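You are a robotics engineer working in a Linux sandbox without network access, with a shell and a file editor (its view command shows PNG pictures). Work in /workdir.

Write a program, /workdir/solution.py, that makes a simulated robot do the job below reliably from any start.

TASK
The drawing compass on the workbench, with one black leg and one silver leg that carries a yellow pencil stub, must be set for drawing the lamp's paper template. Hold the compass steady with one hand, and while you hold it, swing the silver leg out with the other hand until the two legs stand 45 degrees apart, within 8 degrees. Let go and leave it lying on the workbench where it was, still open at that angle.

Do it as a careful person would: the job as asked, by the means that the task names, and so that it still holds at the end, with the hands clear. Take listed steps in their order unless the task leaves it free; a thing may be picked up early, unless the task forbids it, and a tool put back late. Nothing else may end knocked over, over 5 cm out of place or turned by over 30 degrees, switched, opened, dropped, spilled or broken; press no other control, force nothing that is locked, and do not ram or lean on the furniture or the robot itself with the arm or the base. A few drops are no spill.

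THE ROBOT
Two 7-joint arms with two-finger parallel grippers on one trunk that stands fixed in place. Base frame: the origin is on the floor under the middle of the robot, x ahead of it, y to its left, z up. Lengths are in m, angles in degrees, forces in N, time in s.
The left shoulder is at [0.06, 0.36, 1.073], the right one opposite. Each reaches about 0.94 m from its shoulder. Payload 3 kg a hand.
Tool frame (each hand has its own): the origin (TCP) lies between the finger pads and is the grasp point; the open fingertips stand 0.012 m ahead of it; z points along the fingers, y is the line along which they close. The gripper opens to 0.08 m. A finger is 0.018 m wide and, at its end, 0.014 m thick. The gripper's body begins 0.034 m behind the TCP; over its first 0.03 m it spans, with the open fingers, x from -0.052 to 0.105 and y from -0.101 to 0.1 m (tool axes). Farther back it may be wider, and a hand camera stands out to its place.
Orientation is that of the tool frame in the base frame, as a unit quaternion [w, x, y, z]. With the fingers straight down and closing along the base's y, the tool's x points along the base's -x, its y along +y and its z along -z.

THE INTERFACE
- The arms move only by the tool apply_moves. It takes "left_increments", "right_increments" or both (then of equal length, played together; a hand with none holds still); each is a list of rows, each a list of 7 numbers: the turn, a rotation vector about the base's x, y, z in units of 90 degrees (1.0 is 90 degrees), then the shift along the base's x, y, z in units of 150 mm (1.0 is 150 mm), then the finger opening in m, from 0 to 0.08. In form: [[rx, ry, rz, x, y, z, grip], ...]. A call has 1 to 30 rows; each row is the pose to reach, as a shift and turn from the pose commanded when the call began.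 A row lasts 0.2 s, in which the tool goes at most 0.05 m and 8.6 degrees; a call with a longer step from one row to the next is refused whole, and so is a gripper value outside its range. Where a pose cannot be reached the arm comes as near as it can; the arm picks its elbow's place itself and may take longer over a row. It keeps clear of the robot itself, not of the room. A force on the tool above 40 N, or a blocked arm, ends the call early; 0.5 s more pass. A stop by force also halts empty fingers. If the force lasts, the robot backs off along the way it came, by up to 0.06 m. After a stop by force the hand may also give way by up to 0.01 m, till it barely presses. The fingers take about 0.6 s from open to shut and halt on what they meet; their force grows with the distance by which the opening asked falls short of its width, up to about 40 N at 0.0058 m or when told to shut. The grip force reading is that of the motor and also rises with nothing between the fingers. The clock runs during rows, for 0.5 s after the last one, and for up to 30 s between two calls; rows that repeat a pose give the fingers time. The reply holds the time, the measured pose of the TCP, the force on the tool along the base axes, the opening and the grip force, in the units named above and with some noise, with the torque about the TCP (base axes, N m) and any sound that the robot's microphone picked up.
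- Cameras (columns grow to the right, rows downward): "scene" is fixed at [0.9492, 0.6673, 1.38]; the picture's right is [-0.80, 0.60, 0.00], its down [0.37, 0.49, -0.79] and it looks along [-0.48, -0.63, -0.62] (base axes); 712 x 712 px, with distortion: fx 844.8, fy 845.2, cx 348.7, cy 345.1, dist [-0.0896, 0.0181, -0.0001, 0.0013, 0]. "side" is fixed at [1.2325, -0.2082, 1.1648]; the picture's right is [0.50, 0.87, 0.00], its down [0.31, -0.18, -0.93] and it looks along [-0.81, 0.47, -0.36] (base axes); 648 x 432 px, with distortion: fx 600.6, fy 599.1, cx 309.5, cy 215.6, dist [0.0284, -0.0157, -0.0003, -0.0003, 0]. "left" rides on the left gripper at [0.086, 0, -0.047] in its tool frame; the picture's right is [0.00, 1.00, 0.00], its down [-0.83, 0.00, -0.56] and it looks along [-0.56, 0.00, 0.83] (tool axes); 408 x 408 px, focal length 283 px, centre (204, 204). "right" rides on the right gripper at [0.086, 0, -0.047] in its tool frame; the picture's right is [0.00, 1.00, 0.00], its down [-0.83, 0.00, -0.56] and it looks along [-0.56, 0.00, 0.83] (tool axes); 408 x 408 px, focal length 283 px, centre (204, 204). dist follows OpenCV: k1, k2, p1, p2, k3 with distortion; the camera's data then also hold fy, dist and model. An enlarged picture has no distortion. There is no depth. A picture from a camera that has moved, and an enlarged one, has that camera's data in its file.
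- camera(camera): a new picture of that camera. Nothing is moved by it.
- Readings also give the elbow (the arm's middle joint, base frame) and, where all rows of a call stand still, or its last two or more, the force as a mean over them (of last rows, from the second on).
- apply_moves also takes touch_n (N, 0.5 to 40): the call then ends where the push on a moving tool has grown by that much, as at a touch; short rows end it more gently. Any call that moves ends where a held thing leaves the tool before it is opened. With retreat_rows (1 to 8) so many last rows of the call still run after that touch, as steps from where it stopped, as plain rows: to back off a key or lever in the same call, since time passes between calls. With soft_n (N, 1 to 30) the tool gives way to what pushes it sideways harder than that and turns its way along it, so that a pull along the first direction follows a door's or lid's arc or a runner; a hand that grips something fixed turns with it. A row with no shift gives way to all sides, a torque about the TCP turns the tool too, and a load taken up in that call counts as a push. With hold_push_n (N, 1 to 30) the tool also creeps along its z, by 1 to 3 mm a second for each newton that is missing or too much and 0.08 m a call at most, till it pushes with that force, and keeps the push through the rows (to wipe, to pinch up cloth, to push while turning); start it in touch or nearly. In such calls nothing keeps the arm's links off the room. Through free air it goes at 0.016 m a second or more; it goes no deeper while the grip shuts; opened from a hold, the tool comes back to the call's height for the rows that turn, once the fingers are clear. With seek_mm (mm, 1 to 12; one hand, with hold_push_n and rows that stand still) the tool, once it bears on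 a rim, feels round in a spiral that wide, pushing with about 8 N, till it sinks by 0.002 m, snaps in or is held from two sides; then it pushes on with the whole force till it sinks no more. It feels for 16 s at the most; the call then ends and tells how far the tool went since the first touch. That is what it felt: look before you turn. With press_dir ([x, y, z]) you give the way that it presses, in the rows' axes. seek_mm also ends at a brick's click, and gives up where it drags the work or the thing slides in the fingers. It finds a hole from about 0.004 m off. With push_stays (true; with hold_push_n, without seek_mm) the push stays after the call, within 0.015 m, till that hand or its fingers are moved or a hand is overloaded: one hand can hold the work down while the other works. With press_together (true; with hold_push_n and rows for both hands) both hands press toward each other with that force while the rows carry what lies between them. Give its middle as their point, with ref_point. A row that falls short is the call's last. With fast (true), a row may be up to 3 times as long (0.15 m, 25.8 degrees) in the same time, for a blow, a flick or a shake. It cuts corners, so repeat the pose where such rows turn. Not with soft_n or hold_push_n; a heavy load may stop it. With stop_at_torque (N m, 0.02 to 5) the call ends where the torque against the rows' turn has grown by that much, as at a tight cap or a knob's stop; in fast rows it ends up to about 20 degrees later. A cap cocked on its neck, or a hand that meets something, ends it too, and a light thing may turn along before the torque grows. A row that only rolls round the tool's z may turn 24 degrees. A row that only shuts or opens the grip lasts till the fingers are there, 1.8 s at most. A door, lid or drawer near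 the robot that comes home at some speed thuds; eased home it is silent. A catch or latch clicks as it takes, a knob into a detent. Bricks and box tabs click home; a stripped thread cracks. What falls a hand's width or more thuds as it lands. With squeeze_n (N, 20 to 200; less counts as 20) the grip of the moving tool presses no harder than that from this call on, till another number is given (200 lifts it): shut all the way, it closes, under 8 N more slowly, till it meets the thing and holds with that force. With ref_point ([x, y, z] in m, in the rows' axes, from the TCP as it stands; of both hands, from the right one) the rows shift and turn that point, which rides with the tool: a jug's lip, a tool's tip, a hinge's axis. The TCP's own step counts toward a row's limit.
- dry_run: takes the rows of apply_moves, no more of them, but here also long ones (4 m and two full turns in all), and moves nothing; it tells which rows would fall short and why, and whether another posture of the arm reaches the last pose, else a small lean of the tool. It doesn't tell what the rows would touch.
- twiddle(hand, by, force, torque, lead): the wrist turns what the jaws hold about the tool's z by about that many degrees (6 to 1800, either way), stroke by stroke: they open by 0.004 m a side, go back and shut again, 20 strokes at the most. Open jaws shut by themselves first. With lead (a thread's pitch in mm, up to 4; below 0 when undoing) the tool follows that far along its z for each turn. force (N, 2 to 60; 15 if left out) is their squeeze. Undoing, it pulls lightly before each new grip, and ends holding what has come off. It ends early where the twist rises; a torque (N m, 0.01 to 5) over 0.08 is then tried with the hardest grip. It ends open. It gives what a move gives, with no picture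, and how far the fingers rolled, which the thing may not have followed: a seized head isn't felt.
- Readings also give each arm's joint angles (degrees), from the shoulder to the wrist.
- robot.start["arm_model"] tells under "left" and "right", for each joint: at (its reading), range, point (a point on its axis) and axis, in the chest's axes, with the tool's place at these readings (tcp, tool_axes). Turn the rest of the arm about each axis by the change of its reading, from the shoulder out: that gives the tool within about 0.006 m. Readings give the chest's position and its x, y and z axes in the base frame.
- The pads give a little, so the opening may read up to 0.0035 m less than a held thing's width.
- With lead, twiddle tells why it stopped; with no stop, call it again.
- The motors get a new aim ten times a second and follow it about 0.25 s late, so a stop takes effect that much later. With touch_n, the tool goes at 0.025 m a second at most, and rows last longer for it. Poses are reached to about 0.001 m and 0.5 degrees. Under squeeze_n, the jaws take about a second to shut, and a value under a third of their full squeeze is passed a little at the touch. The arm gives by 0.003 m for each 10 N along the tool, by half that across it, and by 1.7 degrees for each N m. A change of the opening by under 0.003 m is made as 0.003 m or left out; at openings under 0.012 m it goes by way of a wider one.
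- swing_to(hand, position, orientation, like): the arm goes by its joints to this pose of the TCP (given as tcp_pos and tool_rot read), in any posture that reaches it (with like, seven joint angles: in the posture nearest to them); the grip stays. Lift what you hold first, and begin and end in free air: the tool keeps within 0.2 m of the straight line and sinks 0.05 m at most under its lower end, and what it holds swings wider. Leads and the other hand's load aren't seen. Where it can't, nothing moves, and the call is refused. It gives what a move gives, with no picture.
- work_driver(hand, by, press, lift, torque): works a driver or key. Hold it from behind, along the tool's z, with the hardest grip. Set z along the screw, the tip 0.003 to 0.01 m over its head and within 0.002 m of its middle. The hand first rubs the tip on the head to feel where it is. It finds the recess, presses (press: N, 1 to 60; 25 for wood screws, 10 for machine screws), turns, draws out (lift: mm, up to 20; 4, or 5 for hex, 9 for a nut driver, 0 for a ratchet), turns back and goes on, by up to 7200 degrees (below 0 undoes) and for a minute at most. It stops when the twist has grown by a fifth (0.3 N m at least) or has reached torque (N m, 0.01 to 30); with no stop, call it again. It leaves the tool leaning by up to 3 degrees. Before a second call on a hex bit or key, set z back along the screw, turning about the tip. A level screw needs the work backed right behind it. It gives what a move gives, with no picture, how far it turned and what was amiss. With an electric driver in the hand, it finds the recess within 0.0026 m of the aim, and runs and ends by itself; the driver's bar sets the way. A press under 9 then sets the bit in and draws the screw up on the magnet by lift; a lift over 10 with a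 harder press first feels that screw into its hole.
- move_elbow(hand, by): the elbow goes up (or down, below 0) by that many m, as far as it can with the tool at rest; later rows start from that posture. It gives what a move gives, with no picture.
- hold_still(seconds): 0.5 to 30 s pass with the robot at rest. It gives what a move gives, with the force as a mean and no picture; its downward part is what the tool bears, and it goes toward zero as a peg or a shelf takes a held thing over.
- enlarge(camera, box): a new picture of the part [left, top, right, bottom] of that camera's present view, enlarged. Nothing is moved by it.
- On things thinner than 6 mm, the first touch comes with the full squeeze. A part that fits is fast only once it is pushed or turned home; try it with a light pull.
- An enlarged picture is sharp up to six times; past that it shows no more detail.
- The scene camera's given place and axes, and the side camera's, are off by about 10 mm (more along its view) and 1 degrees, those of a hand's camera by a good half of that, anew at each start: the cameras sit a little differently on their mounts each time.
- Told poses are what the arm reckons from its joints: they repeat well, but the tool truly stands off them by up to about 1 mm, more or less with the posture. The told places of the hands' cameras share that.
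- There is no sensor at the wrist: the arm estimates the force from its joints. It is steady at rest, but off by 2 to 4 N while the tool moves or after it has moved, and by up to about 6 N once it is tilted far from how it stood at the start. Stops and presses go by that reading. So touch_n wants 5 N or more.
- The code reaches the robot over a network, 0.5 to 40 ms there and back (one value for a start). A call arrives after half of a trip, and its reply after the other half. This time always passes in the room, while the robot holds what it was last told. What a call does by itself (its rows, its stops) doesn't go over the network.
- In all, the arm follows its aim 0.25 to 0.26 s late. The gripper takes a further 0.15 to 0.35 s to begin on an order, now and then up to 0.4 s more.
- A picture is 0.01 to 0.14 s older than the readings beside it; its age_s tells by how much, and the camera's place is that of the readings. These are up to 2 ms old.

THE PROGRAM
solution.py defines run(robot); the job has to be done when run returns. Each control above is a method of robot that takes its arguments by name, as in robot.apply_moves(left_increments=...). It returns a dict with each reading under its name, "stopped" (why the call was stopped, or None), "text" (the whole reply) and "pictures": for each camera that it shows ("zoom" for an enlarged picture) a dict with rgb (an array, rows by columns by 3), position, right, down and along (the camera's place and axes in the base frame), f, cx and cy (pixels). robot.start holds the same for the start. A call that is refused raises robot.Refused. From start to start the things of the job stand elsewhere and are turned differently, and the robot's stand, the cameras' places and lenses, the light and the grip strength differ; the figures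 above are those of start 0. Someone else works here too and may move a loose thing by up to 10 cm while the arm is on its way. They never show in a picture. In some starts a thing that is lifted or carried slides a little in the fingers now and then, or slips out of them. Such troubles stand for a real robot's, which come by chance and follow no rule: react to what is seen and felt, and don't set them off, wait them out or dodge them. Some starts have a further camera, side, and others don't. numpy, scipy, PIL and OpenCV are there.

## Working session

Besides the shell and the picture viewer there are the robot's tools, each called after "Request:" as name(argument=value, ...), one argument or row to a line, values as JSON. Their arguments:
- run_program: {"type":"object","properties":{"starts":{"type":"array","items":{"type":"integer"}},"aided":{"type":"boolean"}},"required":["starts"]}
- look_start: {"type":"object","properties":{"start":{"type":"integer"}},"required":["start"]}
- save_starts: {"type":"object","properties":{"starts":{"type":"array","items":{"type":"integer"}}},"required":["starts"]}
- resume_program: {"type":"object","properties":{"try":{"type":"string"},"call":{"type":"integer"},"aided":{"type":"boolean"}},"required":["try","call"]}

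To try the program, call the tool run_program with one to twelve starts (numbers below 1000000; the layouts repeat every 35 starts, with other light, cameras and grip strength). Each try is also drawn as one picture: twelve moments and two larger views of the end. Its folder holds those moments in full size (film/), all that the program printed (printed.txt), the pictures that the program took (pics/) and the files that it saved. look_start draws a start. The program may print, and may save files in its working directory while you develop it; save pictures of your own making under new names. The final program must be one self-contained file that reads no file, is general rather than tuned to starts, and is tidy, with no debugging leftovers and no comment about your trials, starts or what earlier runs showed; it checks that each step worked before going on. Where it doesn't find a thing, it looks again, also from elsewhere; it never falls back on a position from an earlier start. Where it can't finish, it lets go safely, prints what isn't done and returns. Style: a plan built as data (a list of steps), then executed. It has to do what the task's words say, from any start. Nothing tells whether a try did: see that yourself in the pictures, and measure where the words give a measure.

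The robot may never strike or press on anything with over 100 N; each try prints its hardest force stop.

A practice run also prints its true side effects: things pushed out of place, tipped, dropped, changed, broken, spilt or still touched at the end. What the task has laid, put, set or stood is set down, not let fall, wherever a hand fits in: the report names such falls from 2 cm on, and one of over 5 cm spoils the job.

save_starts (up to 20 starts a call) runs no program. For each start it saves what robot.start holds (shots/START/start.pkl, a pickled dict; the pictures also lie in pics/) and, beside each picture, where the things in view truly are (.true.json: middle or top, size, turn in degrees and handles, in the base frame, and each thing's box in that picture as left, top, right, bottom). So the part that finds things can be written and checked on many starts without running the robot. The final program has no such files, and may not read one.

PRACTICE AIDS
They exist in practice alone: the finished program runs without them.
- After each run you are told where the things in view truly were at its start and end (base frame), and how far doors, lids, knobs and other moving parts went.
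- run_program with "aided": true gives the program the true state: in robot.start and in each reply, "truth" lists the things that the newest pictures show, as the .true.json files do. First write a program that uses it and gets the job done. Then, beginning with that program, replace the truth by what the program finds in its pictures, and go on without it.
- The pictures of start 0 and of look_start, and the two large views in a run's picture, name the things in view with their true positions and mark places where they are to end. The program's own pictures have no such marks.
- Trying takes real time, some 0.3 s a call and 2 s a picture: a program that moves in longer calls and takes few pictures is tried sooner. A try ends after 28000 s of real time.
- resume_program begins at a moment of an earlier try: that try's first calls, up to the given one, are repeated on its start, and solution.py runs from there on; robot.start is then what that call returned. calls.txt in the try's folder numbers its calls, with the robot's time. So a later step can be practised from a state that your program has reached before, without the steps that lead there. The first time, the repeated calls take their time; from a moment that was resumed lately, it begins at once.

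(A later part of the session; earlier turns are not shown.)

```bash
cd /workdir && cat src/c_plan.py
```

```text
# ---------------------------------------------------------- arms and grips

OPENING = 0.024
LIFT = 0.016
HOVER = shift(z=-0.06)
DOWN = spin("y", 180)
ROLL_MIDDLE = {"left": -45.0, "right": 45.0}

# The hand as boxes (x from, x to, half width in y, z from, z to) in its tool frame.
HAND = np.array([
    (-9, 9, 26, -20, 12), (-11, 11, 39, -38, -20), (-24, 24, 103, -62, -34),
    (-32, 32, 105, -100, -62), (-53, -20, 19, -84, -34), (74, 112, 15, -84, -38),
    (25, 80, 10, -108, -55), (-34, 34, 96, -152, -100), (-44, 44, 44, -295, -100)]) * MM
HAND_LOW = HAND[:, [0, 2, 3]] * (1, -1, 1)
HAND_HIGH = HAND[:, [1, 2, 4]]


def hand_corners():
    return np.array([list(itertools.product(*zip(low, high))) for low, high in zip(HAND_LOW, HAND_HIGH)])


def hand_edges(spacing):
    return np.vstack([np.linspace(a, b, int(norm(a - b) / spacing) + 2)
                      for corners in hand_corners() for a, b in itertools.combinations(corners, 2)
                      if np.count_nonzero(a - b) == 1])


HAND_POINTS = np.unique(hand_edges(0.018).round(5), axis=0)


def hand_gap(one, other):
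    """The room between two hands at these tool poses."""
    def gap(relative):
        points = moved(relative, HAND_POINTS)[:, None]
        return norm(np.maximum(np.maximum(HAND_LOW - points, points - HAND_HIGH), 0)).min()
    relative = np.linalg.solve(one, other)
    return min(gap(relative), gap(np.linalg.inv(relative)))


def wrist(tool):
    return tool[..., :3, 3] - 0.207 * tool[..., :3, 2]


def forearm(hand, tool):
    back = SHOULDER[hand] - wrist(tool)
    back /= norm(back)[..., None]
    return wrist(tool)[..., None, :] + np.arange(0, 0.4, 0.075)[:, None] * back[..., None, :]


def arm_gap(hand, tool, other_tool):
    """The room between the two forearms."""
    one, other = forearm(hand, tool), forearm(OTHER[hand], other_tool)
    return norm(one[..., :, None, :] - other[..., None, :, :]).min((-1, -2)) - 0.15


def shoulder_seen(hand, tool):
    """The shoulder's x, y and z from the wrist, in the tool's axes."""
    return np.einsum("...i,...ij->j...", SHOULDER[hand] - wrist(tool), tool[..., :3, :3])


def wrist_roll(hand, tool):
    """How far the last joint stands from the middle of its range."""
    x, y, _ = shoulder_seen(hand, tool)
    return wrap(np.degrees(np.arctan2(y, x)) - ROLL_MIDDLE[hand])


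def spare_reach(hand, tool):
    """How much farther the arm could stretch; below 0 also where the wrist can't roll so far."""
    x, y, z = shoulder_seen(hand, tool)
    return np.where(np.abs(wrist_roll(hand, tool)) < 154, 0.719 - np.hypot(np.hypot(x, y) - 0.088, z), -1.0)


def pinch(part, camera_out, lean, cant):
    """The tool's pose in a part's frame, with a fingertip's corner on the bench.

    The fingers straddle the stem or the pencil's front end, just clear of the hub
    or the clamp. The hand leans out toward the free end, away from the other hand.
    """
    if part == "body":
        root = spin("z", 180) @ shift(x=12 * MM)
    else:
        root = shift(*on_pencil(97.5)[:2] * MM) @ spin("z", PENCIL_SLANT)
    tip = shift(9 * MM * np.cos(np.radians(lean)), 0, np.sin(np.radians([lean, abs(cant)])) @ (9 * MM, 25 * MM))
    return root @ tip @ spin("x", cant) @ spin("y", lean) @ spin("z", 180 * camera_out) @ DOWN @ shift(z=-12 * MM)


# A camera on the outer side would meet the bench at more lean, one on the inner
# side the other hand at less. A little cant to the side lengthens the reach, but
# the more upright a hand, the more of the rod it holds.
STYLES = [(camera_out, lean, cant) for cant in (0, -5, 5)
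          for camera_out, lean in ((True, 8), (True, 14), (True, 19), (False, 31), (False, 36))]
PINCHES = {part: np.array([pinch(part, *style) for style in STYLES]) for part in ("body", "leg")}
LEAN_COST = {part: weight * np.array([lean ** 2 + 80 * cant ** 2 for _, lean, cant in STYLES])
             for part, weight in (("body", 0.06), ("leg", 0.03))}
Grip = namedtuple("Grip", "hand part style")


def tool_for(grip, compass):
    return compass.frame(grip.part) @ PINCHES[grip.part][grip.style]


def short_of(room, wanted, weight):
    """A cost that grows by the weight for each mm of room missing; endless with none at all."""
    return np.where(room > 0, weight * np.maximum(wanted - room, 0) / MM, np.inf)


# ---------------------------------------------------------------- planning

FLEX = 4.0


def slides(compass, span, step, most_turn, turn_step):
    """Places round a compass, nearest first, each with a measure of how far off it is."""
    shifts = np.arange(-span, span + step / 2, step).round(4)
    turns = np.arange(-most_turn, most_turn + 1, turn_step)
    for far, move in sorted((np.hypot(dx, dy) / MM + 1.2 * abs(turn), (dx, dy, turn))
                            for dx in shifts for dy in shifts for turn in turns):
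        yield far, compass.slid(*move)


def sliding(grip, start, end):
    return [] if np.allclose(start, end) else [("slide", grip, end)]


class Planner:
    """Picks hands, grips and places by their costs, and writes them down as steps."""

    def __init__(self, bench, compass, home, shunned):
        self.bench, self.compass, self.home, self.shunned = bench, compass, home, shunned

    def strain(self, hand, part, *stages):
        """For each way to pinch the part: the cost of doing so at all these stages."""
        worst = 0.0
        for compass in stages:
            tools = compass.frame(part) @ PINCHES[part]
            spare = np.minimum(spare_reach(hand, tools), spare_reach(hand, tools @ HOVER))
            cost = short_of(spare - 2 * MM, 12 * MM, 2)
            within = np.isfinite(cost)
            cost[within] += self.bench.crowding(moved(tools[within], HAND_POINTS))
            worst = np.maximum(worst, cost)
        return worst

    def awkwardness(self, hand, part):
        return LEAN_COST[part] + [40 * self.shunned.count(Grip(hand, part, style)) for style in range(len(STYLES))]

    def unrest(self, compass):
        """The cost of lying there: near the bench's edge, or against something."""
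        inside = self.bench.inside(compass.balance_point())
        return 6 * np.clip(0.025 - inside, 0, 0.04) / MM + self.bench.crowding(compass.skeleton())

    def resting_places(self, hand, part, angle):
        """For each way to pinch the part: the best place to leave the compass, and its cost."""
        places, costs = [], []
        for far, place in slides(self.home._replace(angle=angle), 0.032, 0.008, 16, 8):
            if self.home.offset(place)[0] < 0.035:
                places.append(place)
                costs.append(3 * far + self.unrest(place) + self.strain(hand, part, place))
        return [places[i] for i in np.argmin(costs, 0)], np.min(costs, 0)

    def pairing(self, opened):
        """The cost of each way to hold the stem beside each way to hold the pencil."""
        room = [[min(hand_gap(stage.frame("body") @ stem @ a, stage.frame("leg") @ pencil @ b)
                     for stage in (self.compass, opened)
                     for a, b in ((shift(), shift()), (shift(), HOVER), (HOVER, shift())))
                 for pencil in PINCHES["leg"]] for stem in PINCHES["body"]]
        return short_of(np.array(room) - 20 * MM, 8 * MM, 8)

    def opening(self):
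        """Steps that set the angle and leave the compass at home, or None."""
        now = self.compass
        swung = GOAL + np.copysign(FLEX, GOAL - now.angle)
        pairing = self.pairing(now._replace(angle=swung))
        crews = []
        for holder in SHOULDER:
            hands = {"body": holder, "leg": OTHER[holder]}
            fetch = np.broadcast_arrays(self.strain(holder, "body", now)[:, None],
                                        self.strain(OTHER[holder], "leg", now))
            rests = [self.resting_places(hand, part, GOAL) for part, hand in hands.items()]
            back = np.broadcast_arrays(rests[0][1][:, None], rests[1][1])
            fixed = (pairing + np.min(fetch, 0) + np.min(back, 0)
                     + self.awkwardness(holder, "body")[:, None] + self.awkwardness(OTHER[holder], "leg"))
            crews.append((holder, fixed, fetch, back, rests))
        least = min(crew[1].min() for crew in crews)
        best, steps = np.inf, None
        for far, work in slides(now, 0.24, 0.02, 100, 10):
            far += 120 * (far > 0)
            if far + least >= best:
                break
            opened = work._replace(angle=swung)
            for holder, fixed, fetch, back, rests in crews:
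                cost = far + fixed + self.strain(holder, "body", work)[:, None]
                if cost.min() >= best:
                    continue
                cost = cost + self.strain(OTHER[holder], "leg", work, opened)
                if cost.min() >= best:
                    continue
                stems = (work.frame("body") @ PINCHES["body"])[:, None]
                for stage in (work, opened):
                    cost += short_of(arm_gap(holder, stems, stage.frame("leg") @ PINCHES["leg"]) - 28 * MM, 30 * MM, 1)
                ways = np.unravel_index(cost.argmin(), cost.shape)
                if cost[ways] >= best:
                    continue
                grips = Grip(holder, "body", ways[0]), Grip(OTHER[holder], "leg", ways[1])
                first = int(fetch[1][ways] < fetch[0][ways] - 10)
                last = int(back[1][ways] < back[0][ways] - 10)
                rest = rests[last][0][ways[last]]
                done = work._replace(angle=GOAL)
                total = (cost[ways] + self.passage(grips[first], now, work) + self.passage(grips[1], work, opened)
                         + self.passage(grips[last], done, rest))
                if total < best:
                    best, steps = total, [
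                        ("take", grips[first]), *sliding(grips[first], now, work),
                        ("take", grips[1 - first]), ("swing", grips[1]), ("leave", grips[1 - last].hand),
                        *sliding(grips[last], done, rest), ("leave", grips[last].hand)]
        self.best = best
        return steps

    def returning(self):
        """Steps that take the compass home with one hand, or None."""
        best, steps = np.inf, None
        for hand, part in itertools.product(SHOULDER, PINCHES):
            places, costs = self.resting_places(hand, part, self.compass.angle)
            costs = costs + self.strain(hand, part, self.compass) + self.awkwardness(hand, part)
            for way in np.flatnonzero(costs < best):
                grip = Grip(hand, part, way)
                total = costs[way] + self.passage(grip, self.compass, places[way])
                if total < best:
                    best, steps = total, [("take", grip), ("slide", grip, places[way]), ("leave", hand)]
        self.best = best
        return steps

    def passage(self, grip, start, end):
        """The cost of the way between two stages."""
        stages = start.way_to(end, 9)
        tools = np.array([tool_for(grip, stage) for stage in stages])
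        if spare_reach(grip.hand, tools).min() < 0:
            return np.inf
        return self.bench.crowding(moved(tools, HAND_POINTS)).max() + max(map(self.unrest, stages)) / 3
```

```bash
cd /workdir && cat src/d_job.py && cat src/z_dev.py
```

```text
# ------------------------------------------------------------------ moving

ALOFT = 1.06
STANDBY = {hand: shift(0.42, 1.25 * shoulder[1], ALOFT) @ DOWN for hand, shoulder in SHOULDER.items()}
FINGERS = (np.array([(-11, 12, -38), (-11, -32, -38)]) * MM, np.array([(9, 32, 12), (9, -12, 12)]) * MM)


def glide(hand, start, end, step=0.03):
    """Poses along the straight line, turning the way that the wrist's roll allows."""
    headings = [np.degrees(np.arctan2(-tool[0, 1], tool[1, 1])) for tool in (start, end)]
    roll = wrist_roll(hand, end) - wrist_roll(hand, start)
    turn = roll + wrap(headings[1] - headings[0] - roll)
    tilt = (rotation_of(start).inv() * rotation_of(spin("z", -turn) @ end)).as_rotvec()
    way = (end - start)[:3, 3]
    count = int(max(norm(way) / step, (abs(turn) + np.degrees(norm(tilt))) / 5.5)) + 1
    return [shift(*(start[:3, 3] + t * way)) @ spin("z", t * turn) @ turned(rotation_of(start) * Rotation.from_rotvec(t * tilt))
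            for t in np.arange(1, count + 1) / count]


class Arms:
    """The robot's two arms, moved by absolute poses."""

    def __init__(self, robot):
        self.robot, self.reading = robot, robot.start
        self.opening = {hand: 0.08 for hand in SHOULDER}
        self.mounts = {hand: Mount() for hand in SHOULDER}

    def tool(self, hand):
        w, *xyz = self.reading[hand + "_tool_rot"]
        return shift(*self.reading[hand + "_tcp_pos"]) @ turned(Rotation.from_quat([*xyz, w]))

    def width(self, hand):
        return self.reading[hand + "_gripper_width"]

    def rows(self, hand, poses):
        start = self.tool(hand)
        return {hand + "_increments": [
            np.r_[rotation_of(pose @ np.linalg.inv(start)).as_rotvec(degrees=True) / 90,
                  (pose - start)[:3, 3] / 0.15, self.opening[hand]].tolist() for pose in poses]}

    def play(self, hand, poses, **options):
        """Go through the poses; returns why the hand stopped early, or None."""
        for first in range(0, len(poses), 30):
            self.reading = self.robot.apply_moves(**self.rows(hand, poses[first:first + 30]), **options)
            if self.reading["stopped"]:
                break
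        return self.reading["stopped"]

    def follow(self, hand, poses, **options):
        """Go through the poses and make sure of arriving."""
        stopped = self.play(hand, poses + poses[-1:], **options)
        miss = np.linalg.solve(poses[-1], self.tool(hand))
        if stopped or norm(miss[:3, 3]) > 5 * MM or np.degrees(rotation_of(miss).magnitude()) > 4:
            raise Setback(f"the {hand} hand didn't arrive ({stopped or 'it fell short'})")

    def go(self, hand, goal, step=0.03, **options):
        self.follow(hand, glide(hand, self.tool(hand), goal, step), **options)

    def rehearse(self, hand, poses):
        sparse = poses[::-1][::len(poses) // 30 + 1][::-1]
        if "would fall short" in self.robot.dry_run(**self.rows(hand, sparse))["text"]:
            raise Setback(f"the {hand} arm can't make that move")

    def travel(self, hand, goal, bench):
        """Go through free air, by way of the point that keeps best clear of the other hand and the things."""
        start, other = self.tool(hand), self.tool(OTHER[hand])
        low = min(start, goal, key=lambda tool: tool[2, 3])

        def route(up, out, bearing):
            via = shift(out * np.cos(bearing), out * np.sin(bearing), up) @ low
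            return glide(hand, start, via) + glide(hand, via, goal)

        def cost(poses):
            tools = np.array(poses)
            room = np.minimum([hand_gap(tool, other) for tool in tools], arm_gap(hand, tools, other) + 0.03)
            return (len(poses) + np.sum(np.maximum(0.06 - room, 0) ** 2) / 0.01 ** 2 + 1e4 * (room.min() < 5 * MM)
                    + 1e3 * (spare_reach(hand, tools).min() < 0) + bench.crowding(moved(tools, HAND_POINTS)).max())

        asides = [(0, 0), *itertools.product((0.07, 0.16), np.arange(8) * np.pi / 4)]
        self.follow(hand, min((route(up, *aside) for up in (0.04, 0.13) for aside in asides), key=cost))

    def jaws(self, hand, opening, **options):
        self.opening[hand] = opening
        self.play(hand, [self.tool(hand)] * 5, **options)

    def look(self, hand):
        """A picture from the hand's camera, which also teaches how that camera sits."""
        view = View(self.robot.camera(camera=hand)["pictures"][hand])
        self.mounts[hand].learn(view, self.tool(hand), self.width(hand))
        view.blinds = [(self.tool(OTHER[hand]), HAND_LOW, HAND_HIGH)]
        if self.opening[hand] == OPENING:
            view.blinds.append((self.tool(hand), *FINGERS))
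        return view

    def look_closer(self, hand, view, point):
        middle, half = view.project(point), 105 * view.pixels_per_mm(point)
        corner = np.clip(middle - half, 0, np.maximum(view.size - 2 * half, 0))
        box = np.r_[corner, np.minimum(corner + 2 * half, view.size)].astype(int).tolist()
        return View(self.robot.enlarge(camera=hand, box=box)["pictures"]["zoom"])

    def corrected(self, hand, view):
        return view.remounted(self.tool(hand), self.mounts[hand].error)


# ----------------------------------------------------------------- the job

ROUNDS = 8
BENCH_HEIGHTS = np.arange(0.66, 0.91, 0.03)
SQUEEZE = {"body": 200, "leg": 25}
WIDTHS = {"body": (0.002, 0.008), "leg": (0.003, 0.0095)}


def find(views, centre, half, heights):
    """Search the first view on several levels; returns the match that all views bear out best, or None."""
    found = sorted((search(views[0], np.array([*centre[:2], z]), half) for z in heights), reverse=True)
    score, compass = max(fit(views, rough, np.array([0.1, 0.1, 0.02, 30, 30])) for _, rough in found[:3])
    return compass if score > 0.3 and -3 < compass.angle < 80 else None


class Job:
    """What is known of the compass and the hands, and the steps that a plan can name."""

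    def __init__(self, robot):
        self.robot, self.arms = robot, Arms(robot)
        self.compass = self.bench = self.home = self.rest = None
        self.heights = BENCH_HEIGHTS
        self.touched = False
        self.at_work = {}
        self.shunned = []

    # Looking

    def likely_places(self):
        """Where to look for the compass: where it was last, where a fixed camera shows it, all over the bench."""
        if self.compass:
            yield self.compass.middle()
        for camera in ("scene", "side"):
            if camera in self.robot.start["pictures"]:
                view = View(self.robot.camera(camera=camera)["pictures"][camera])
                compass = find([view], (0.8, 0.0), 0.5, self.heights[::2])
                if compass:
                    yield compass.middle()
        for x, y in itertools.product((0.8, 0.62), (0.15, -0.15, 0.4, -0.4)):
            yield np.array([x, y, np.median(self.heights)])

    def view_from_above(self, place):
        """Look at a place from three sides; returns whether the compass is there."""
        arms = self.arms
        hand = min(SHOULDER, key=lambda hand: norm(place - SHOULDER[hand]))
        dx, dy, _ = place - SHOULDER[hand]
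        ray = shift(*SHOULDER[hand][:2], ALOFT) @ spin("z", np.degrees(np.arctan2(dy, dx)))
        ahead = min(np.hypot(dx, dy) - 0.07, 0.77)
        self.park(OTHER[hand])
        arms.opening[hand] = 0.08
        views = []
        for back, aside in ((0.07, 0.05), (0.07, -0.05), (0.0, 0.0)):
            arms.go(hand, ray @ shift(ahead - back, aside) @ DOWN @ spin("y", -10))
            views.insert(0, arms.look(hand))
        views = [arms.corrected(hand, view) for view in views]
        rough = find(views, place, 0.3, self.heights)
        score = 0.0
        if rough:
            close = arms.corrected(hand, arms.look_closer(hand, views[0], rough.middle()))
            score, compass = fit([close], rough, np.array([0.01, 0.01, 0.001, 10, 10]))
        self.park(hand)
        if score > 0.4:
            self.compass, self.heights, self.bench = compass, [compass.z], Bench(views, compass)
        return score > 0.4

    def survey(self):
        if not any(self.view_from_above(place) for place in self.likely_places()):
            raise Setback("the compass is nowhere to be seen")
        if not self.touched:
            self.home = self.rest = self.compass

    def sight(self, hand):
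        """From just above the grip: make sure that the compass is still there, and just where."""
        view = self.arms.look(hand)
        score, compass = fit([self.arms.corrected(hand, view)], self.compass, np.array([0.01, 0.01, 0.001, 5, 2]))
        far, turn = self.compass.offset(compass)
        if score < 0.3 or far > 0.012 or turn > 12:
            raise Setback(f"the {hand} hand doesn't see the compass where it should be")
        self.compass = compass

    # Steps

    def take(self, grip):
        arms, hand = self.arms, grip.hand
        self.at_work[hand] = None
        arms.opening[hand] = OPENING
        arms.travel(hand, tool_for(grip, self.compass) @ HOVER, self.bench)
        self.sight(hand)
        tool = tool_for(grip, self.compass)
        arms.go(hand, shift(z=LIFT) @ tool, 0.005, touch_n=8)
        self.compass = self.compass._replace(z=self.compass.z + self.feel_bench(hand, tool))
        arms.go(hand, shift(z=0.7 * MM) @ tool_for(grip, self.compass))
        arms.jaws(hand, 0.0, squeeze_n=SQUEEZE[grip.part])
        self.at_work[hand] = grip
        self.check_hold()
        self.touched = True

    def feel_bench(self, hand, tool):
        """Let the fingertips down till they touch twice alike; returns how much higher than expected."""
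        last = np.inf
        for _ in range(4):
            if not self.arms.play(hand, glide(hand, self.arms.tool(hand), shift(z=-7 * MM) @ tool, 2 * MM), touch_n=5):
                return 0.0
            height = self.arms.tool(hand)[2, 3] - tool[2, 3]
            if abs(height - last) < 0.7 * MM and height < 4.5 * MM:
                return height
            last = height
            self.arms.go(hand, shift(z=height + 3 * MM) @ tool)
        raise Setback(f"something is under the {hand} hand's fingers")

    def check_hold(self):
        for hand, grip in self.at_work.items():
            if grip and not WIDTHS[grip.part][0] < self.arms.width(hand) < WIDTHS[grip.part][1]:
                self.at_work[hand] = None
                raise Setback(f"the {hand} hand has no proper hold")

    def lead(self, grip, stages, limit):
        """Move the gripped part through these stages, pushing no harder than the limit."""
        held = np.linalg.solve(self.compass.frame(grip.part), self.arms.tool(grip.hand))
        poses = [stage.frame(grip.part) @ held for stage in stages]
        self.arms.rehearse(grip.hand, poses)
        self.arms.follow(grip.hand, poses, touch_n=limit)
        self.compass = stages[-1]
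        self.check_hold()

    def slide(self, grip, place):
        place = place._replace(angle=self.compass.angle)
        far, turn = self.compass.offset(place)
        self.lead(grip, self.compass.way_to(place, int(far / 0.006 + turn / 3) + 2)[1:], 12)

    def swing(self, grip):
        """Swing the leg past the goal by as much as the hands give, and ease back."""
        start = self.compass.angle
        swung = GOAL + np.copysign(FLEX, GOAL - start)
        for angles in (np.r_[np.linspace(start, swung, 26)[1:], [swung] * 4], np.linspace(swung, GOAL, 5)[1:]):
            self.lead(grip, [self.compass._replace(angle=angle) for angle in angles], 20)

    def leave(self, hand):
        arms = self.arms
        self.at_work[hand] = None
        if arms.opening[hand] < OPENING:
            arms.jaws(hand, OPENING)
            if arms.width(hand) < OPENING - 4 * MM:
                raise Setback(f"the {hand} hand doesn't open")
        tool = arms.tool(hand)
        if tool[2, 3] < self.compass.z + 0.04:
            arms.follow(hand, glide(hand, tool, shift(z=LIFT) @ tool, 0.005)
                        + glide(hand, shift(z=LIFT) @ tool, tool @ HOVER, 0.015))
        arms.travel(hand, STANDBY[hand], self.bench)
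        del self.at_work[hand]

    def park(self, hand):
        if norm((self.arms.tool(hand) - STANDBY[hand])[:3, 3]) > 0.01:
            self.arms.go(hand, STANDBY[hand])

    # Rounds

    def angle_set(self):
        return abs(self.compass.angle - GOAL) < 4

    def at_rest(self):
        far, turn = self.rest.offset(self.compass)
        return far < 0.012 and turn < 8

    def plan(self):
        """The steps that are still to do."""
        if self.angle_set() and self.at_rest():
            return []
        planner = Planner(self.bench, self.compass, self.home, self.shunned)
        steps = planner.returning() if self.angle_set() else planner.opening()
        if not steps:
            raise Setback("the hands can't get at the compass where it lies")
        self.rest = steps[-2][2] if steps[-2][0] == "slide" else self.compass
        return steps

    def retreat(self, origin):
        """The steps that get the hands clear; a hand that still holds the compass first slides it back."""
        holders = [grip for grip in self.at_work.values() if grip][:1]
        steps = [("leave", hand) for hand in reversed(self.at_work) if self.at_work[hand] not in holders]
        for grip in holders:
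            steps += [("slide", grip, origin), ("leave", grip.hand)]
        return steps

    def execute(self, steps):
        for name, *arguments in steps:
            try:
                getattr(self, name)(*arguments)
            except Setback:
                self.shunned += [grip for grip in arguments if isinstance(grip, Grip)]
                raise


def run(robot):
    job = Job(robot)
    troubles = (Setback, robot.Refused)
    for _ in range(ROUNDS):
        origin = None
        try:
            job.survey()
            origin, steps = job.compass, job.plan()
            if not steps:
                print(f"Done: the compass lies in its place, open at {job.compass.angle:.0f} degrees.")
                return
            job.execute(steps)
        except troubles as trouble:
            print(f"Setback: {trouble}.")
            for step in job.retreat(origin):
                try:
                    job.execute([step])
                except troubles as further:
                    print(f"Setback while letting go: {further}.")
    print("Not done: the compass isn't seen lying in its place, open at 45 degrees.")


# ======== development wrapper
import pickle as _pk, time as _tm
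_LOG=[]; _T={}
def _truth():
    if 'compass leg' not in _T: return None
    l=_T['compass leg']; return Compass(l['pivot'][0],l['pivot'][1],0.78,_T['drawing compass']['yaw'],l['now'])
def _err(c):
    t=_truth()
    if t is None or c is None: return None
    d=np.linalg.solve(t.frame('body'),c.frame('body'))[:3,3]*1e3
    return np.round([*d,wrap(c.yaw-t.yaw),c.angle-t.angle],1).tolist()
class _R:
    def __init__(s,r): s._r=r; s.start=r.start; s.Refused=r.Refused; s._note('start',r.start)
    def _note(s,n,r):
        for t in r.get('truth',[]) or []: _T[t['name']]=t
        for k,p in (r.get('pictures') or {}).items():
            if n!='start': _LOG.append(('pic',k,p,_truth()))
    def __getattr__(s,n):
        f=getattr(s._r,n)
        def g(**k):
            r=f(**k); s._note(n,r)
            if n=='dry_run' and 'short' in r['text']: print('   dry:',r['text'][:300])
            if n=='apply_moves':
                if r['stopped'] and k.get('touch_n')!=5: print('   stopped:',r['stopped'])
                if 'ound' in r['text'] or 'hud' in r['text']: print('   TEXT',[l for l in r['text'].split('\n') if 'ound' in l or 'hud' in l])
            return r
        return g
def _g(x):
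    if isinstance(x,Grip): return f"{x.hand[0]}:{x.part}:{'out' if STYLES[x.style][0] else 'in'}{STYLES[x.style][1]}{'c%d'%STYLES[x.style][2] if STYLES[x.style][2] else ''}"
    if isinstance(x,Compass): return '(%.3f %.3f %.0f %.0f)'%(*x.middle()[:2],x.yaw,x.angle)
    return str(x)
def _wrap(cls,name,after):
    f=getattr(cls,name)
    def g(self,*a,**k):
        r=f(self,*a,**k); after(self,r,*a); return r
    setattr(cls,name,g)
def _state(j):
    r=j.arms.reading
    return f"t={r['clock']} w={r['left_gripper_width']},{r['right_gripper_width']} g={r['left_grasp_force']},{r['right_grasp_force']} Mz={r['left_moment'][2]},{r['right_moment'][2]} true={_g(_truth())} err={_err(j.compass)}"
_wrap(Job,'lead',lambda j,r,g,st,lim:lim>15 and print('    lead',_state(j)))
for _n in ('take','slide','leave'): _wrap(Job,_n,lambda j,r,*a,_n=_n:print(' ',_n,*map(_g,a),_state(j)))
_wrap(Job,'survey',lambda j,r:print('survey',_g(j.compass),'err',_err(j.compass),'edge',np.round(j.bench.edge[0],3),np.round(j.bench.inward[1],2),'inside',round(j.bench.inside(j.compass.balance_point()),3),'things',len(j.bench.things),'t',j.arms.reading['clock']))
_wrap(Job,'plan',lambda j,r:print('plan',[(s[0],*map(_g,s[1:])) for s in r]))
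_wrap(Job,'feel_bench',lambda j,r,h,t:print('    feel',round(r*1e3,1)))
_wrap(Arms,'look',lambda a,r,h:_LOG.append(('look',h,a.tool(h),a.tool(OTHER[h]),a.width(h),a.mounts[h].error.copy())))
_fit=fit
def fit(views,guess,doubt):
    r=_fit(views,guess,doubt); _LOG.append(('fit',len(views),tuple(guess),doubt,r[0],tuple(r[1])))
    if doubt[2]<0.01: print('    fit',len(views),'score',round(r[0],2),'guess',_err(guess),'->',_err(r[1]) or _g(r[1]))
    return r
_run=run
def run(robot):
    try: _run(_R(robot))
    finally:
        _pk.dump([tuple(tuple(y) if isinstance(y,Compass) else y for y in x) for x in _LOG],open('log.pkl','wb')); print('cpu',round(_tm.process_time()))
```

```bash
cd /workdir && ls runs runs/009_* | head -80; for s in 3 4 5; do echo == $s; cat runs/009_*$s/printed.txt | cut -c1-260 | head -70; done 2>/dev/null | head -150
```

```text
runs:
003_start0
004_start0
005_start29
006_start1
006_start10
006_start14
006_start16
006_start2
006_start20
006_start25
006_start3
006_start5
006_start6
006_start8
006_start9
007_start0
007_start29
008_start2
009_start1
009_start10
009_start16
009_start20
009_start25
009_start26
009_start3
009_start4
009_start5
009_start6
009_start7
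009_start8

runs/009_start1:
calls.txt
film
film.png
log.pkl
pics
printed.txt
solution.py

runs/009_start10:
calls.txt
film
film.png
log.pkl
pics
printed.txt
solution.py

runs/009_start16:
calls.txt
film
film.png
log.pkl
pics
printed.txt
solution.py

runs/009_start20:
calls.txt
film
film.png
log.pkl
pics
printed.txt
solution.py

runs/009_start25:
calls.txt
film
film.png
log.pkl
pics
printed.txt
solution.py

runs/009_start26:
calls.txt
film
== 3
    fit 1 score 0.77 guess [-0.3, 2.9, -5.8, -0.0, 0.4] -> [-0.0, 2.8, -5.4, -0.1, 0.6]
survey (0.857 -0.021 257 13) err [-0.0, 2.8, -5.4, -0.1, 0.6] edge 0.832 0.0 inside 0.016 things 6921 t 29.0
plan [('take', 'r:leg:out14'), ('slide', 'r:leg:out14', '(0.837 -0.021 277 13)'), ('take', 'l:body:out19'), ('swing', 'r:leg:out14'), ('leave', 'left'), ('slide', 'r:leg:out14', '(0.881 -0.021 257 45)'), ('leave', 'right')]
    fit 1 score 0.68 guess [-0.0, 2.8, -5.4, -0.1, 0.6] -> [-1.6, 2.3, -4.2, 0.4, 0.5]
    feel 4.5
  take r:leg:out14 t=58.4 w=0.08,0.0057 g=0.0,23.8 Mz=0.04,0.08 true=(0.855 -0.018 -103 12) err=[0.6, 1.8, 0.3, 0.4, 0.5]
  slide r:leg:out14 (0.837 -0.021 277 13) t=61.2 w=0.08,0.0055 g=0.1,23.3 Mz=0.05,0.07 true=(0.835 -0.020 -83 12) err=[0.8, 1.8, 0.3, -0.1, 0.5]
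    fit 1 score 0.41 guess [0.8, 1.8, 0.3, -0.1, 0.5] -> [-0.4, -0.6, 0.0, 0.5, 0.1]
    feel 0.3
  take l:body:out19 t=77.5 w=0.0053,0.0057 g=38.6,23.9 Mz=0.08,0.14 true=(0.834 -0.019 -83 12) err=[0.7, 0.3, 0.3, 0.5, 0.1]
   stopped: stopped in row 14 (right hand): the held thing left the tool; the commanded pose is now the measured one
Setback: the right hand didn't arrive (stopped in row 14 (right hand): the held thing left the tool; the commanded pose is now the measured one).
   TEXT ['heard: thud']
  leave left t=90.1 w=0.0244,0.0 g=0.0,30.4 Mz=-0.17,0.14 true=(0.624 0.005 -45 18) err=[176.8, 163.2, 0.3, -37.5, -5.7]
Setback while letting go: the right hand has no proper hold.
  leave right t=102.1 w=0.0244,0.0239 g=0.1,0.1 Mz=0.05,0.14 true=(0.624 0.005 -45 18) err=[206.7, 190.3, 0.3, -58.1, -5.7]
    fit 1 score 0.37 guess [266.7, 38.3, -11.3, -177.3, 34.1] -> [267.9, 38.5, -11.2, -177.4, 35.1]
Setback: the compass is nowhere to be seen.
    fit 1 score 0.37 guess [274.2, 34.1, -15.5, -173.9, 38.2] -> [273.0, 37.4, -15.4, -178.2, 34.0]
    fit 1 score 0.53 guess [110.9, 219.7, -28.0, 134.2, -14.2] -> [115.2, 222.7, -28.0, 124.1, -25.7]
survey (0.837 0.168 79 -8) err [115.2, 222.7, -28.0, 124.1, -25.7] edge 0.779 0.0 inside 0.056 things 8339 t 301.8
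plan [('take', 'l:leg:out14'), ('slide', 'l:leg:out14', '(0.657 0.108 89 -8)'), ('take', 'r:body:out19'), ('swing', 'l:leg:out14'), ('leave', 'right'), ('slide', 'l:leg:out14', '(0.857 -0.021 257 45)'), ('leave', 'left')]
    fit 1 score 0.09 guess [115.2, 222.7, -28.0, 124.1, -25.7] -> [113.3, 209.4, -27.8, 119.7, -25.2]
Setback: the left hand doesn't see the compass where it should be.
  leave left t=327.9 w=0.0242,0.08 g=0.0,0.2 Mz=0.01,0.16 true=(0.624 0.005 -45 18) err=[115.2, 222.7, -28.0, 124.1, -25.7]
    fit 1 score 0.51 guess [172.1, 166.3, -32.1, 134.1, -14.3] -> [168.9, 170.9, -32.0, 133.7, -14.5]
survey (0.829 0.094 89 3) err [168.9, 170.9, -32.0, 133.7, -14.5] edge 0.782 0.0 inside 0.053 things 8250 t 424.4
plan [('take', 'l:leg:out14c-5'), ('slide', 'l:leg:out14c-5', '(0.629 0.094 109 3)'), ('take', 'r:body:out19'), ('swing', 'l:leg:out14c-5'), ('leave', 'right'), ('slide', 'l:leg:out14c-5', '(0.857 -0.021 249 45)'), ('leave', 'left')]
    fit 1 score 0.19 guess [168.9, 170.9, -32.0, 133.7, -14.5] -> [171.1, 166.0, -32.1, 132.9, -15.4]
Setback: the left hand doesn't see the compass where it should be.
  leave left t=452.1 w=0.0237,0.08 g=0.1,0.2 Mz=0.0,-0.01 true=(0.624 0.005 -45 18) err=[168.9, 170.9, -32.0, 133.7, -14.5]
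Setback: the compass is nowhere to be seen.
    fit 1 score 0.44 guess [295.8, 15.0, -18.5, -175.5, 36.5] -> [296.7, 16.3, -18.5, 179.3, 30.9]
survey (0.773 -0.120 134 49) err [296.7, 16.3, -18.5, 179.3, 30.9] edge 0.717 0.23 inside 0.09 things 10059 t 580.5
Setback: the hands can't get at the compass where it lies.
    fit 1 score 0.41 guess [266.5, 39.1, -11.7, -177.1, 34.4] -> [267.9, 39.4, -11.7, -161.7, 50.5]
survey (0.759 -0.097 153 68) err [267.9, 39.4, -11.7, -161.7, 50.5] edge 0.699 0.26 inside 0.104 things 9501 t 622.5
Setback: the hands can't get at the compass where it lies.
    fit 1 score 0.39 guess [272.3, 35.9, -14.9, -174.8, 37.1] -> [272.8, 38.0, -14.9, -160.7, 51.3]
    fit 1 score 0.56 guess [227.8, 80.5, -15.5, 134.5, -13.4] -> [234.3, 80.2, -15.5, 133.7, -15.2]
survey (0.812 -0.017 89 3) err [234.3, 80.2, -15.5, 133.7, -15.2] edge 0.762 0.0 inside 0.055 things 7454 t 709.7
plan [('take', 'r:body:out14'), ('slide', 'r:body:out14', '(0.652 -0.077 99 3)'), ('take', 'l:leg:out19c-5'), ('swing', 'l:leg:out19c-5'), ('leave', 'right'), ('slide', 'l:leg:out19c-5', '(0.833 -0.013 257 45)'), ('leave', 'left')]
    fit 1 score 0.12 guess [234.3, 80.2, -15.5, 133.7, -15.2] -> [230.5, 79.6, -15.4, 131.5, -15.7]
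Setback: the right hand doesn't see the compass where it should be.
  leave right t=736.9 w=0.08,0.0237 g=0.1,0.1 Mz=0.06,0.03 true=(0.624 0.005 -45 18) err=[234.3, 80.2, -15.5, 133.7, -15.2]
Not done: the compass isn't seen lying in its place, open at 45 degrees.
cpu 228
== 4
    fit 1 score 0.97 guess [0.1, 2.0, -1.4, 0.2, -0.0] -> [0.2, 2.0, -0.9, 0.1, 0.3]
survey (0.860 0.051 276 12) err [0.2, 2.0, -0.9, 0.1, 0.3] edge 0.664 0.08 inside 0.187 things 10104 t 29.0
plan [('take', 'l:body:in31'), ('slide', 'l:body:in31', '(0.820 0.051 276 12)'), ('take', 'r:leg:out19'), ('swing', 'r:leg:out19'), ('leave', 'left'), ('slide', 'r:leg:out19', '(0.860 0.051 276 45)'), ('leave', 'right')]
    fit 1 score 0.84 guess [0.2, 2.0, -0.9, 0.1, 0.3] -> [-2.3, -0.0, -0.7, 0.3, 0.1]
    feel 0.2
  take l:body:in31 t=49.5 w=0.0053,0.08 g=35.1,0.0 Mz=0.18,-0.12 true=(0.858 0.051 -84 12) err=[-2.3, -0.0, -0.5, 0.3, 0.1]
  slide l:body:in31 (0.820 0.051 276 12) t=51.8 w=0.0053,0.08 g=34.4,0.1 Mz=-0.04,-0.08 true=(0.820 0.048 -84 12) err=[-3.0, 0.3, -0.5, 0.1, 0.1]
    fit 1 score 0.92 guess [-3.0, 0.3, -0.5, 0.1, 0.1] -> [-0.2, 0.7, -0.4, 0.1, 0.1]
    feel 0.0
  take r:leg:out19 t=69.0 w=0.0053,0.0062 g=34.9,21.2 Mz=0.02,-0.02 true=(0.820 0.050 -84 12) err=[1.8, 0.5, -0.4, 0.1, 0.1]
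   stopped: stopped in row 25 (left hand): the held thing left the tool; the commanded pose is now the measured one
Setback: the right hand didn't arrive (stopped in row 25 (left hand): the held thing left the tool; the commanded pose is now the measured one).
  leave right t=84.2 w=0.0,0.0242 g=25.0,0.0 Mz=0.13,-0.1 true=(0.788 0.057 -122 12) err=[1.1, 1.4, -0.4, 38.1, -0.1]
Setback while letting go: the left hand has no proper hold.
  leave left t=96.9 w=0.0239,0.0242 g=0.0,0.2 Mz=0.24,0.03 true=(0.789 0.081 -149 12) err=[-15.7, 16.5, -0.4, 65.1, -0.1]
    fit 1 score 0.75 guess [-1.8, 0.8, -1.9, 0.6, -0.1] -> [-1.5, 1.3, -1.4, 0.6, -0.2]
survey (0.791 0.081 212 12) err [-1.5, 1.3, -1.4, 0.6, -0.2] edge 0.676 0.0 inside 0.115 things 10125 t 111.0
plan [('take', 'r:leg:out14'), ('slide', 'r:leg:out14', '(0.791 0.081 262 12)'), ('take', 'l:body:out19'), ('swing', 'r:leg:out14'), ('leave', 'left'), ('slide', 'r:leg:out14', '(0.860 0.051 276 45)'), ('leave', 'right')]
    fit 1 score 0.88 guess [-1.5, 1.3, -1.4, 0.6, -0.2] -> [-1.1, 1.2, -0.5, 0.5, -0.4]
    feel -0.1
  take r:leg:out14 t=131.2 w=0.08,0.0062 g=0.0,21.8 Mz=0.06,0.0 true=(0.792 0.082 -148 12) err=[2.0, 0.4, -0.6, -0.5, -0.4]
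  slide r:leg:out14 (0.791 0.081 262 12) t=135.3 w=0.08,0.0062 g=0.1,21.9 Mz=0.01,-0.14 true=(0.792 0.084 -98 12) err=[3.4, 0.1, -0.6, -0.4, -0.4]
    fit 1 score 0.51 guess [3.4, 0.1, -0.6, -0.4, -0.4] -> [1.2, -1.5, -0.7, -0.4, -1.2]
    feel 0.2
  take l:body:out19 t=152.2 w=0.0055,0.0062 g=34.4,21.2 Mz=0.27,0.01 true=(0.792 0.084 -97 12) err=[1.0, -0.6, -0.5, -1.4, -1.2]
    lead t=158.8 w=0.0062,0.0064 g=34.9,22.6 Mz=-0.45,0.58 true=(0.783 0.087 -104 41) err=[2.3, 3.0, -0.5, 5.6, 7.8]
    lead t=160.3 w=0.0057,0.0062 g=35.0,22.6 Mz=-0.2,0.34 true=(0.786 0.085 -101 41) err=[1.7, 1.7, -0.5, 2.6, 3.7]
  leave left t=170.7 w=0.0237,0.0062 g=0.1,21.7 Mz=-0.08,-0.04 true=(0.787 0.084 -103 41) err=[0.3, -1.6, -0.5, 4.6, 3.7]
  slide r:leg:out14 (0.860 0.051 276 45) t=175.1 w=0.0237,0.0062 g=0.0,21.1 Mz=-0.07,-0.03 true=(0.858 0.051 -88 41) err=[-0.0, -1.0, -0.5, 4.1, 3.7]
  leave right t=184.3 w=0.0237,0.0242 g=0.1,0.0 Mz=-0.04,0.13 true=(0.858 0.051 -88 41) err=[-0.0, -1.0, -0.5, 4.1, 3.7]
    fit 1 score 0.98 guess [-0.4, 2.9, -2.2, 0.1, 0.1] -> [-0.5, 2.7, -1.5, -0.1, 0.2]
survey (0.860 0.051 272 42) err [-0.5, 2.7, -1.5, -0.1, 0.2] edge 0.675 -0.03 inside 0.16 things 10354 t 198.4
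plan []
Done: the compass lies in its place, open at 42 degrees.
cpu 35
== 5
    fit 1 score 0.82 guess [0.6, -1.2, 0.4, 0.4, 1.6] -> [0.8, -1.3, 0.8, 0.3, 0.4]
survey (0.819 -0.002 145 12) err [0.8, -1.3, 0.8, 0.3, 0.4] edge 0.634 0.0 inside 0.196 things 9740 t 27.7
plan [('take', 'l:leg:out19'), ('slide', 'l:leg:out19', '(0.739 -0.042 135 12)'), ('take', 'r:body:out8'), ('swing', 'l:leg:out19'), ('leave', 'right'), ('slide', 'l:leg:out19', '(0.819 -0.002 153 45)'), ('leave', 'left')]
    fit 1 score 0.75 guess [0.8, -1.3, 0.8, 0.3, 0.4] -> [-0.6, -1.2, -0.2, 0.7, -0.6]
    feel 0.5
  take l:leg:out19 t=47.5 w=0.0061,0.0799 g=21.6,0.0 Mz=-0.04,0.0 true=(0.821 -0.004 147 12) err=[1.3, 1.3, 0.3, -1.3, -0.6]
  slide l:leg:out19 (0.739 -0.042 135 12) t=52.1 w=0.0061,0.0799 g=21.2,0.1 Mz=-0.01,0.01 true=(0.739 -0.043 136 12) err=[0.9, -0.0, 0.3, -0.7, -0.6]
    fit 1 score 0.43 guess [1.6, 0.7, 0.3, -0.7, -0.6] -> [0.8, 1.4, -0.2, 0.5, -0.6]
    feel 0.7
  take r:body:out8 t=69.7 w=0.0061,0.0054 g=21.3,34.6 Mz=-0.15,0.04 true=(0.739 -0.043 136 12) err=[0.1, 0.7, 0.5, 0.5, -0.6]
    lead t=76.2 w=0.0061,0.0054 g=21.0,34.8 Mz=0.05,-0.09 true=(0.741 -0.044 135 48) err=[1.5, 0.7, 0.5, 1.5, 1.5]
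    lead t=77.8 w=0.0061,0.0054 g=21.3,35.2 Mz=-0.04,0.34 true=(0.737 -0.045 137 47) err=[0.0, -0.8, 0.5, -0.5, -2.4]
  leave right t=89.1 w=0.0061,0.0245 g=21.1,0.0 Mz=0.0,0.0 true=(0.738 -0.045 138 47) err=[0.1, 0.7, 0.5, -1.5, -2.3]
  slide l:leg:out19 (0.819 -0.002 153 45) t=94.1 w=0.0061,0.0245 g=21.1,0.0 Mz=-0.05,0.06 true=(0.819 -0.003 155 47) err=[1.0, 0.8, 0.5, -1.7, -2.3]
  leave left t=103.0 w=0.0241,0.0245 g=0.0,0.2 Mz=-0.01,0.03 true=(0.819 -0.003 155 47) err=[1.0, 0.8, 0.5, -1.7, -2.3]
    fit 1 score 0.86 guess [0.7, -1.6, 1.2, 0.6, 1.5] -> [0.5, -1.2, 1.5, 0.1, 0.2]
survey (0.819 -0.002 155 47) err [0.5, -1.2, 1.5, 0.1, 0.2] edge 0.634 0.03 inside 0.213 things 9856 t 117.3
plan []
Done: the compass lies in its place, open at 47 degrees.
cpu 27
    fit 1 score 0.75 guess [4.0, 3.8, -4.1, 0.1, 0.4] -> [3.1, 2.7, -3.4, 2.0, 2.0]
survey (0.683 0.148 310 14) err [3.1, 2.7, -3.4, 2.0, 2.0] edge 0.636 0.0 inside 0.034 things 7700 t 27.4
plan [('take', 'l:body:out14'), ('take', 'r:leg:out19'), ('swing', 'r:leg:out19'), ('leave', 'right'), ('slide', 'l:body:out14', '(0.691 0.148 310 45)'), ('leave', 'left')]
    fit 1 score 0.35 guess [3.1, 2.7, -3.4, 2.0, 2.0] -> [4.3, 0.3, -3.1, 1.1, 0.5]
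    feel 3.4
  take l:body:out14 t=45.0 w=0.0054,0.08 g=31.4,0.0 Mz=0.06,-0.01 true=(0.680 0.145 -51 12) err=[0.7, 0.5, 0.3, 0.1, 0.5]
    fit 1 score 0.87 guess [0.7, 0.5, 0.3, 0.1, 0.5] -> [0.2, -1.7, 0.0, 0.8, -0.1]
    feel -0.0
  take r:leg:out19 t=63.4 w=0.0054,0.0061 g=31.5,26.7 Mz=0.12,-0.16 true=(0.680 0.146 -51 12) err=[1.0, -2.4, 0.0, 0.8, -0.3]
Setback: the left hand has no proper hold.
  leave left t=78.0 w=0.024,0.0061 g=0.1,26.3 Mz=-0.11,-0.03 true=(0.670 0.139 -64 35) err=[1.0, -0.8, 0.0, 13.8, 13.7]
  slide r:leg:out19 (0.683 0.148 310 14) t=79.0 w=0.024,0.0061 g=0.1,26.2 Mz=-0.15,0.03 true=(0.672 0.142 -63 35) err=[1.2, 0.6, 0.0, 13.0, 13.7]
  leave right t=88.6 w=0.024,0.024 g=0.1,0.0 Mz=-0.06,-0.02 true=(0.672 0.142 -63 35) err=[1.2, 0.6, 0.0, 13.0, 13.7]
    fit 1 score 0.96 guess [1.2, 3.0, -1.7, -0.1, 0.4] -> [0.7, 2.6, -1.5, 0.0, 0.1]
survey (0.675 0.143 297 35) err [0.7, 2.6, -1.5, 0.0, 0.1] edge 0.633 0.0 inside 0.017 things 7758 t 99.8
plan [('take', 'l:body:out19'), ('take', 'r:leg:out14'), ('swing', 'r:leg:out14'), ('leave', 'right'), ('slide', 'l:body:out19', '(0.691 0.148 310 45)'), ('leave', 'left')]
    fit 1 score 0.53 guess [0.7, 2.6, -1.5, 0.0, 0.1] -> [4.6, 0.6, -2.2, 0.5, 1.8]
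    feel 2.8
  take l:body:out19 t=117.6 w=0.0054,0.024 g=31.3,0.1 Mz=-0.17,-0.09 true=(0.673 0.139 -63 35) err=[1.4, 1.1, 0.6, 0.5, 1.8]
    fit 1 score 0.93 guess [1.4, 1.1, 0.6, 0.5, 1.8] -> [-0.4, -2.2, -0.5, 0.3, -0.8]
    feel 0.5
  take r:leg:out14 t=134.3 w=0.0054,0.0058 g=31.3,28.5 Mz=0.02,-0.14 true=(0.673 0.139 -63 35) err=[-0.4, -2.2, 0.1, 0.3, -0.9]
    lead t=140.8 w=0.007,0.0058 g=31.1,28.6 Mz=-0.63,0.3 true=(0.664 0.136 -71 40) err=[0.9, 0.6, 0.1, 8.3, 9.2]
    lead t=142.4 w=0.0061,0.0058 g=31.1,28.4 Mz=-0.52,0.14 true=(0.668 0.137 -67 40) err=[-0.4, -0.0, 0.1, 4.3, 5.1]
  leave right t=151.4 w=0.0054,0.024 g=30.8,0.0 Mz=-0.18,-0.01 true=(0.673 0.139 -63 40) err=[-0.4, -2.2, 0.1, 0.3, 5.1]
  slide l:body:out19 (0.691 0.148 310 45) t=153.8 w=0.0054,0.024 g=30.8,0.0 Mz=0.0,-0.03 true=(0.693 0.149 -50 40) err=[-0.6, -2.0, 0.1, -0.0, 5.1]
  leave left t=162.1 w=0.0246,0.024 g=0.0,0.1 Mz=-0.06,-0.02 true=(0.693 0.149 -50 40) err=[-0.6, -2.0, 0.1, -0.0, 5.1]
    fit 1 score 0.86 guess [1.9, 2.9, -3.0, 0.1, 0.6] -> [1.7, 2.0, -2.0, -0.1, 0.2]
survey (0.696 0.149 310 40) err [1.7, 2.0, -2.0, -0.1, 0.2] edge 0.623 0.0 inside 0.045 things 8013 t 173.8
plan [('take', 'l:body:out19'), ('take', 'r:leg:out14'), ('swing', 'r:leg:out14'), ('leave', 'right'), ('slide', 'l:body:out19', '(0.683 0.148 310 45)'), ('leave', 'left')]
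    fit 1 score 0.5 guess [1.7, 2.0, -2.0, -0.1, 0.2] -> [3.7, -0.0, -1.8, 0.6, 0.5]
    feel 2.1
  take l:body:out19 t=191.8 w=0.0054,0.024 g=31.0,0.0 Mz=-0.01,0.06 true=(0.696 0.145 -50 40) err=[-1.3, 0.2, 0.3, 0.6, 0.4]
    fit 1 score 0.96 guess [-0.6, 1.0, 0.3, -0.4, 0.4] -> [-1.2, -0.9, -0.4, -0.4, -0.7]
    feel 0.6
  take r:leg:out14 t=208.8 w=0.0054,0.0061 g=31.3,29.6 Mz=-0.02,-0.05 true=(0.696 0.146 -49 40) err=[-0.5, -1.6, 0.2, -0.4, -0.7]
    lead t=215.4 w=0.0064,0.0061 g=30.9,29.8 Mz=-0.43,0.21 true=(0.689 0.142 -55 42) err=[0.6, 1.4, 0.2, 5.6, 6.9]
    lead t=216.9 w=0.0058,0.0061 g=30.9,29.4 Mz=-0.26,0.1 true=(0.693 0.143 -52 42) err=[-0.6, -0.2, 0.2, 2.6, 2.8]
  leave right t=226.2 w=0.0054,0.024 g=30.8,0.0 Mz=-0.02,-0.07 true=(0.696 0.146 -49 42) err=[-0.5, -1.6, 0.2, -0.4, 2.8]
  slide l:body:out19 (0.683 0.148 310 45) t=227.5 w=0.0054,0.024 g=31.1,0.0 Mz=-0.04,-0.05 true=(0.685 0.148 -50 42) err=[-1.4, -1.3, 0.2, -0.0, 2.8]
  leave left t=235.7 w=0.0234,0.024 g=0.1,0.1 Mz=-0.17,0.01 true=(0.685 0.148 -50 42) err=[-1.4, -1.3, 0.2, -0.0, 2.8]
    fit 1 score 0.75 guess [2.8, 4.2, -4.6, 0.4, 0.6] -> [1.9, 3.4, -4.3, 2.0, 1.9]
survey (0.690 0.149 312 44) err [1.9, 3.4, -4.3, 2.0, 1.9] edge 0.625 0.0 inside 0.035 things 7638 t 248.5
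plan []
Done: the compass lies in its place, open at 44 degrees.
```

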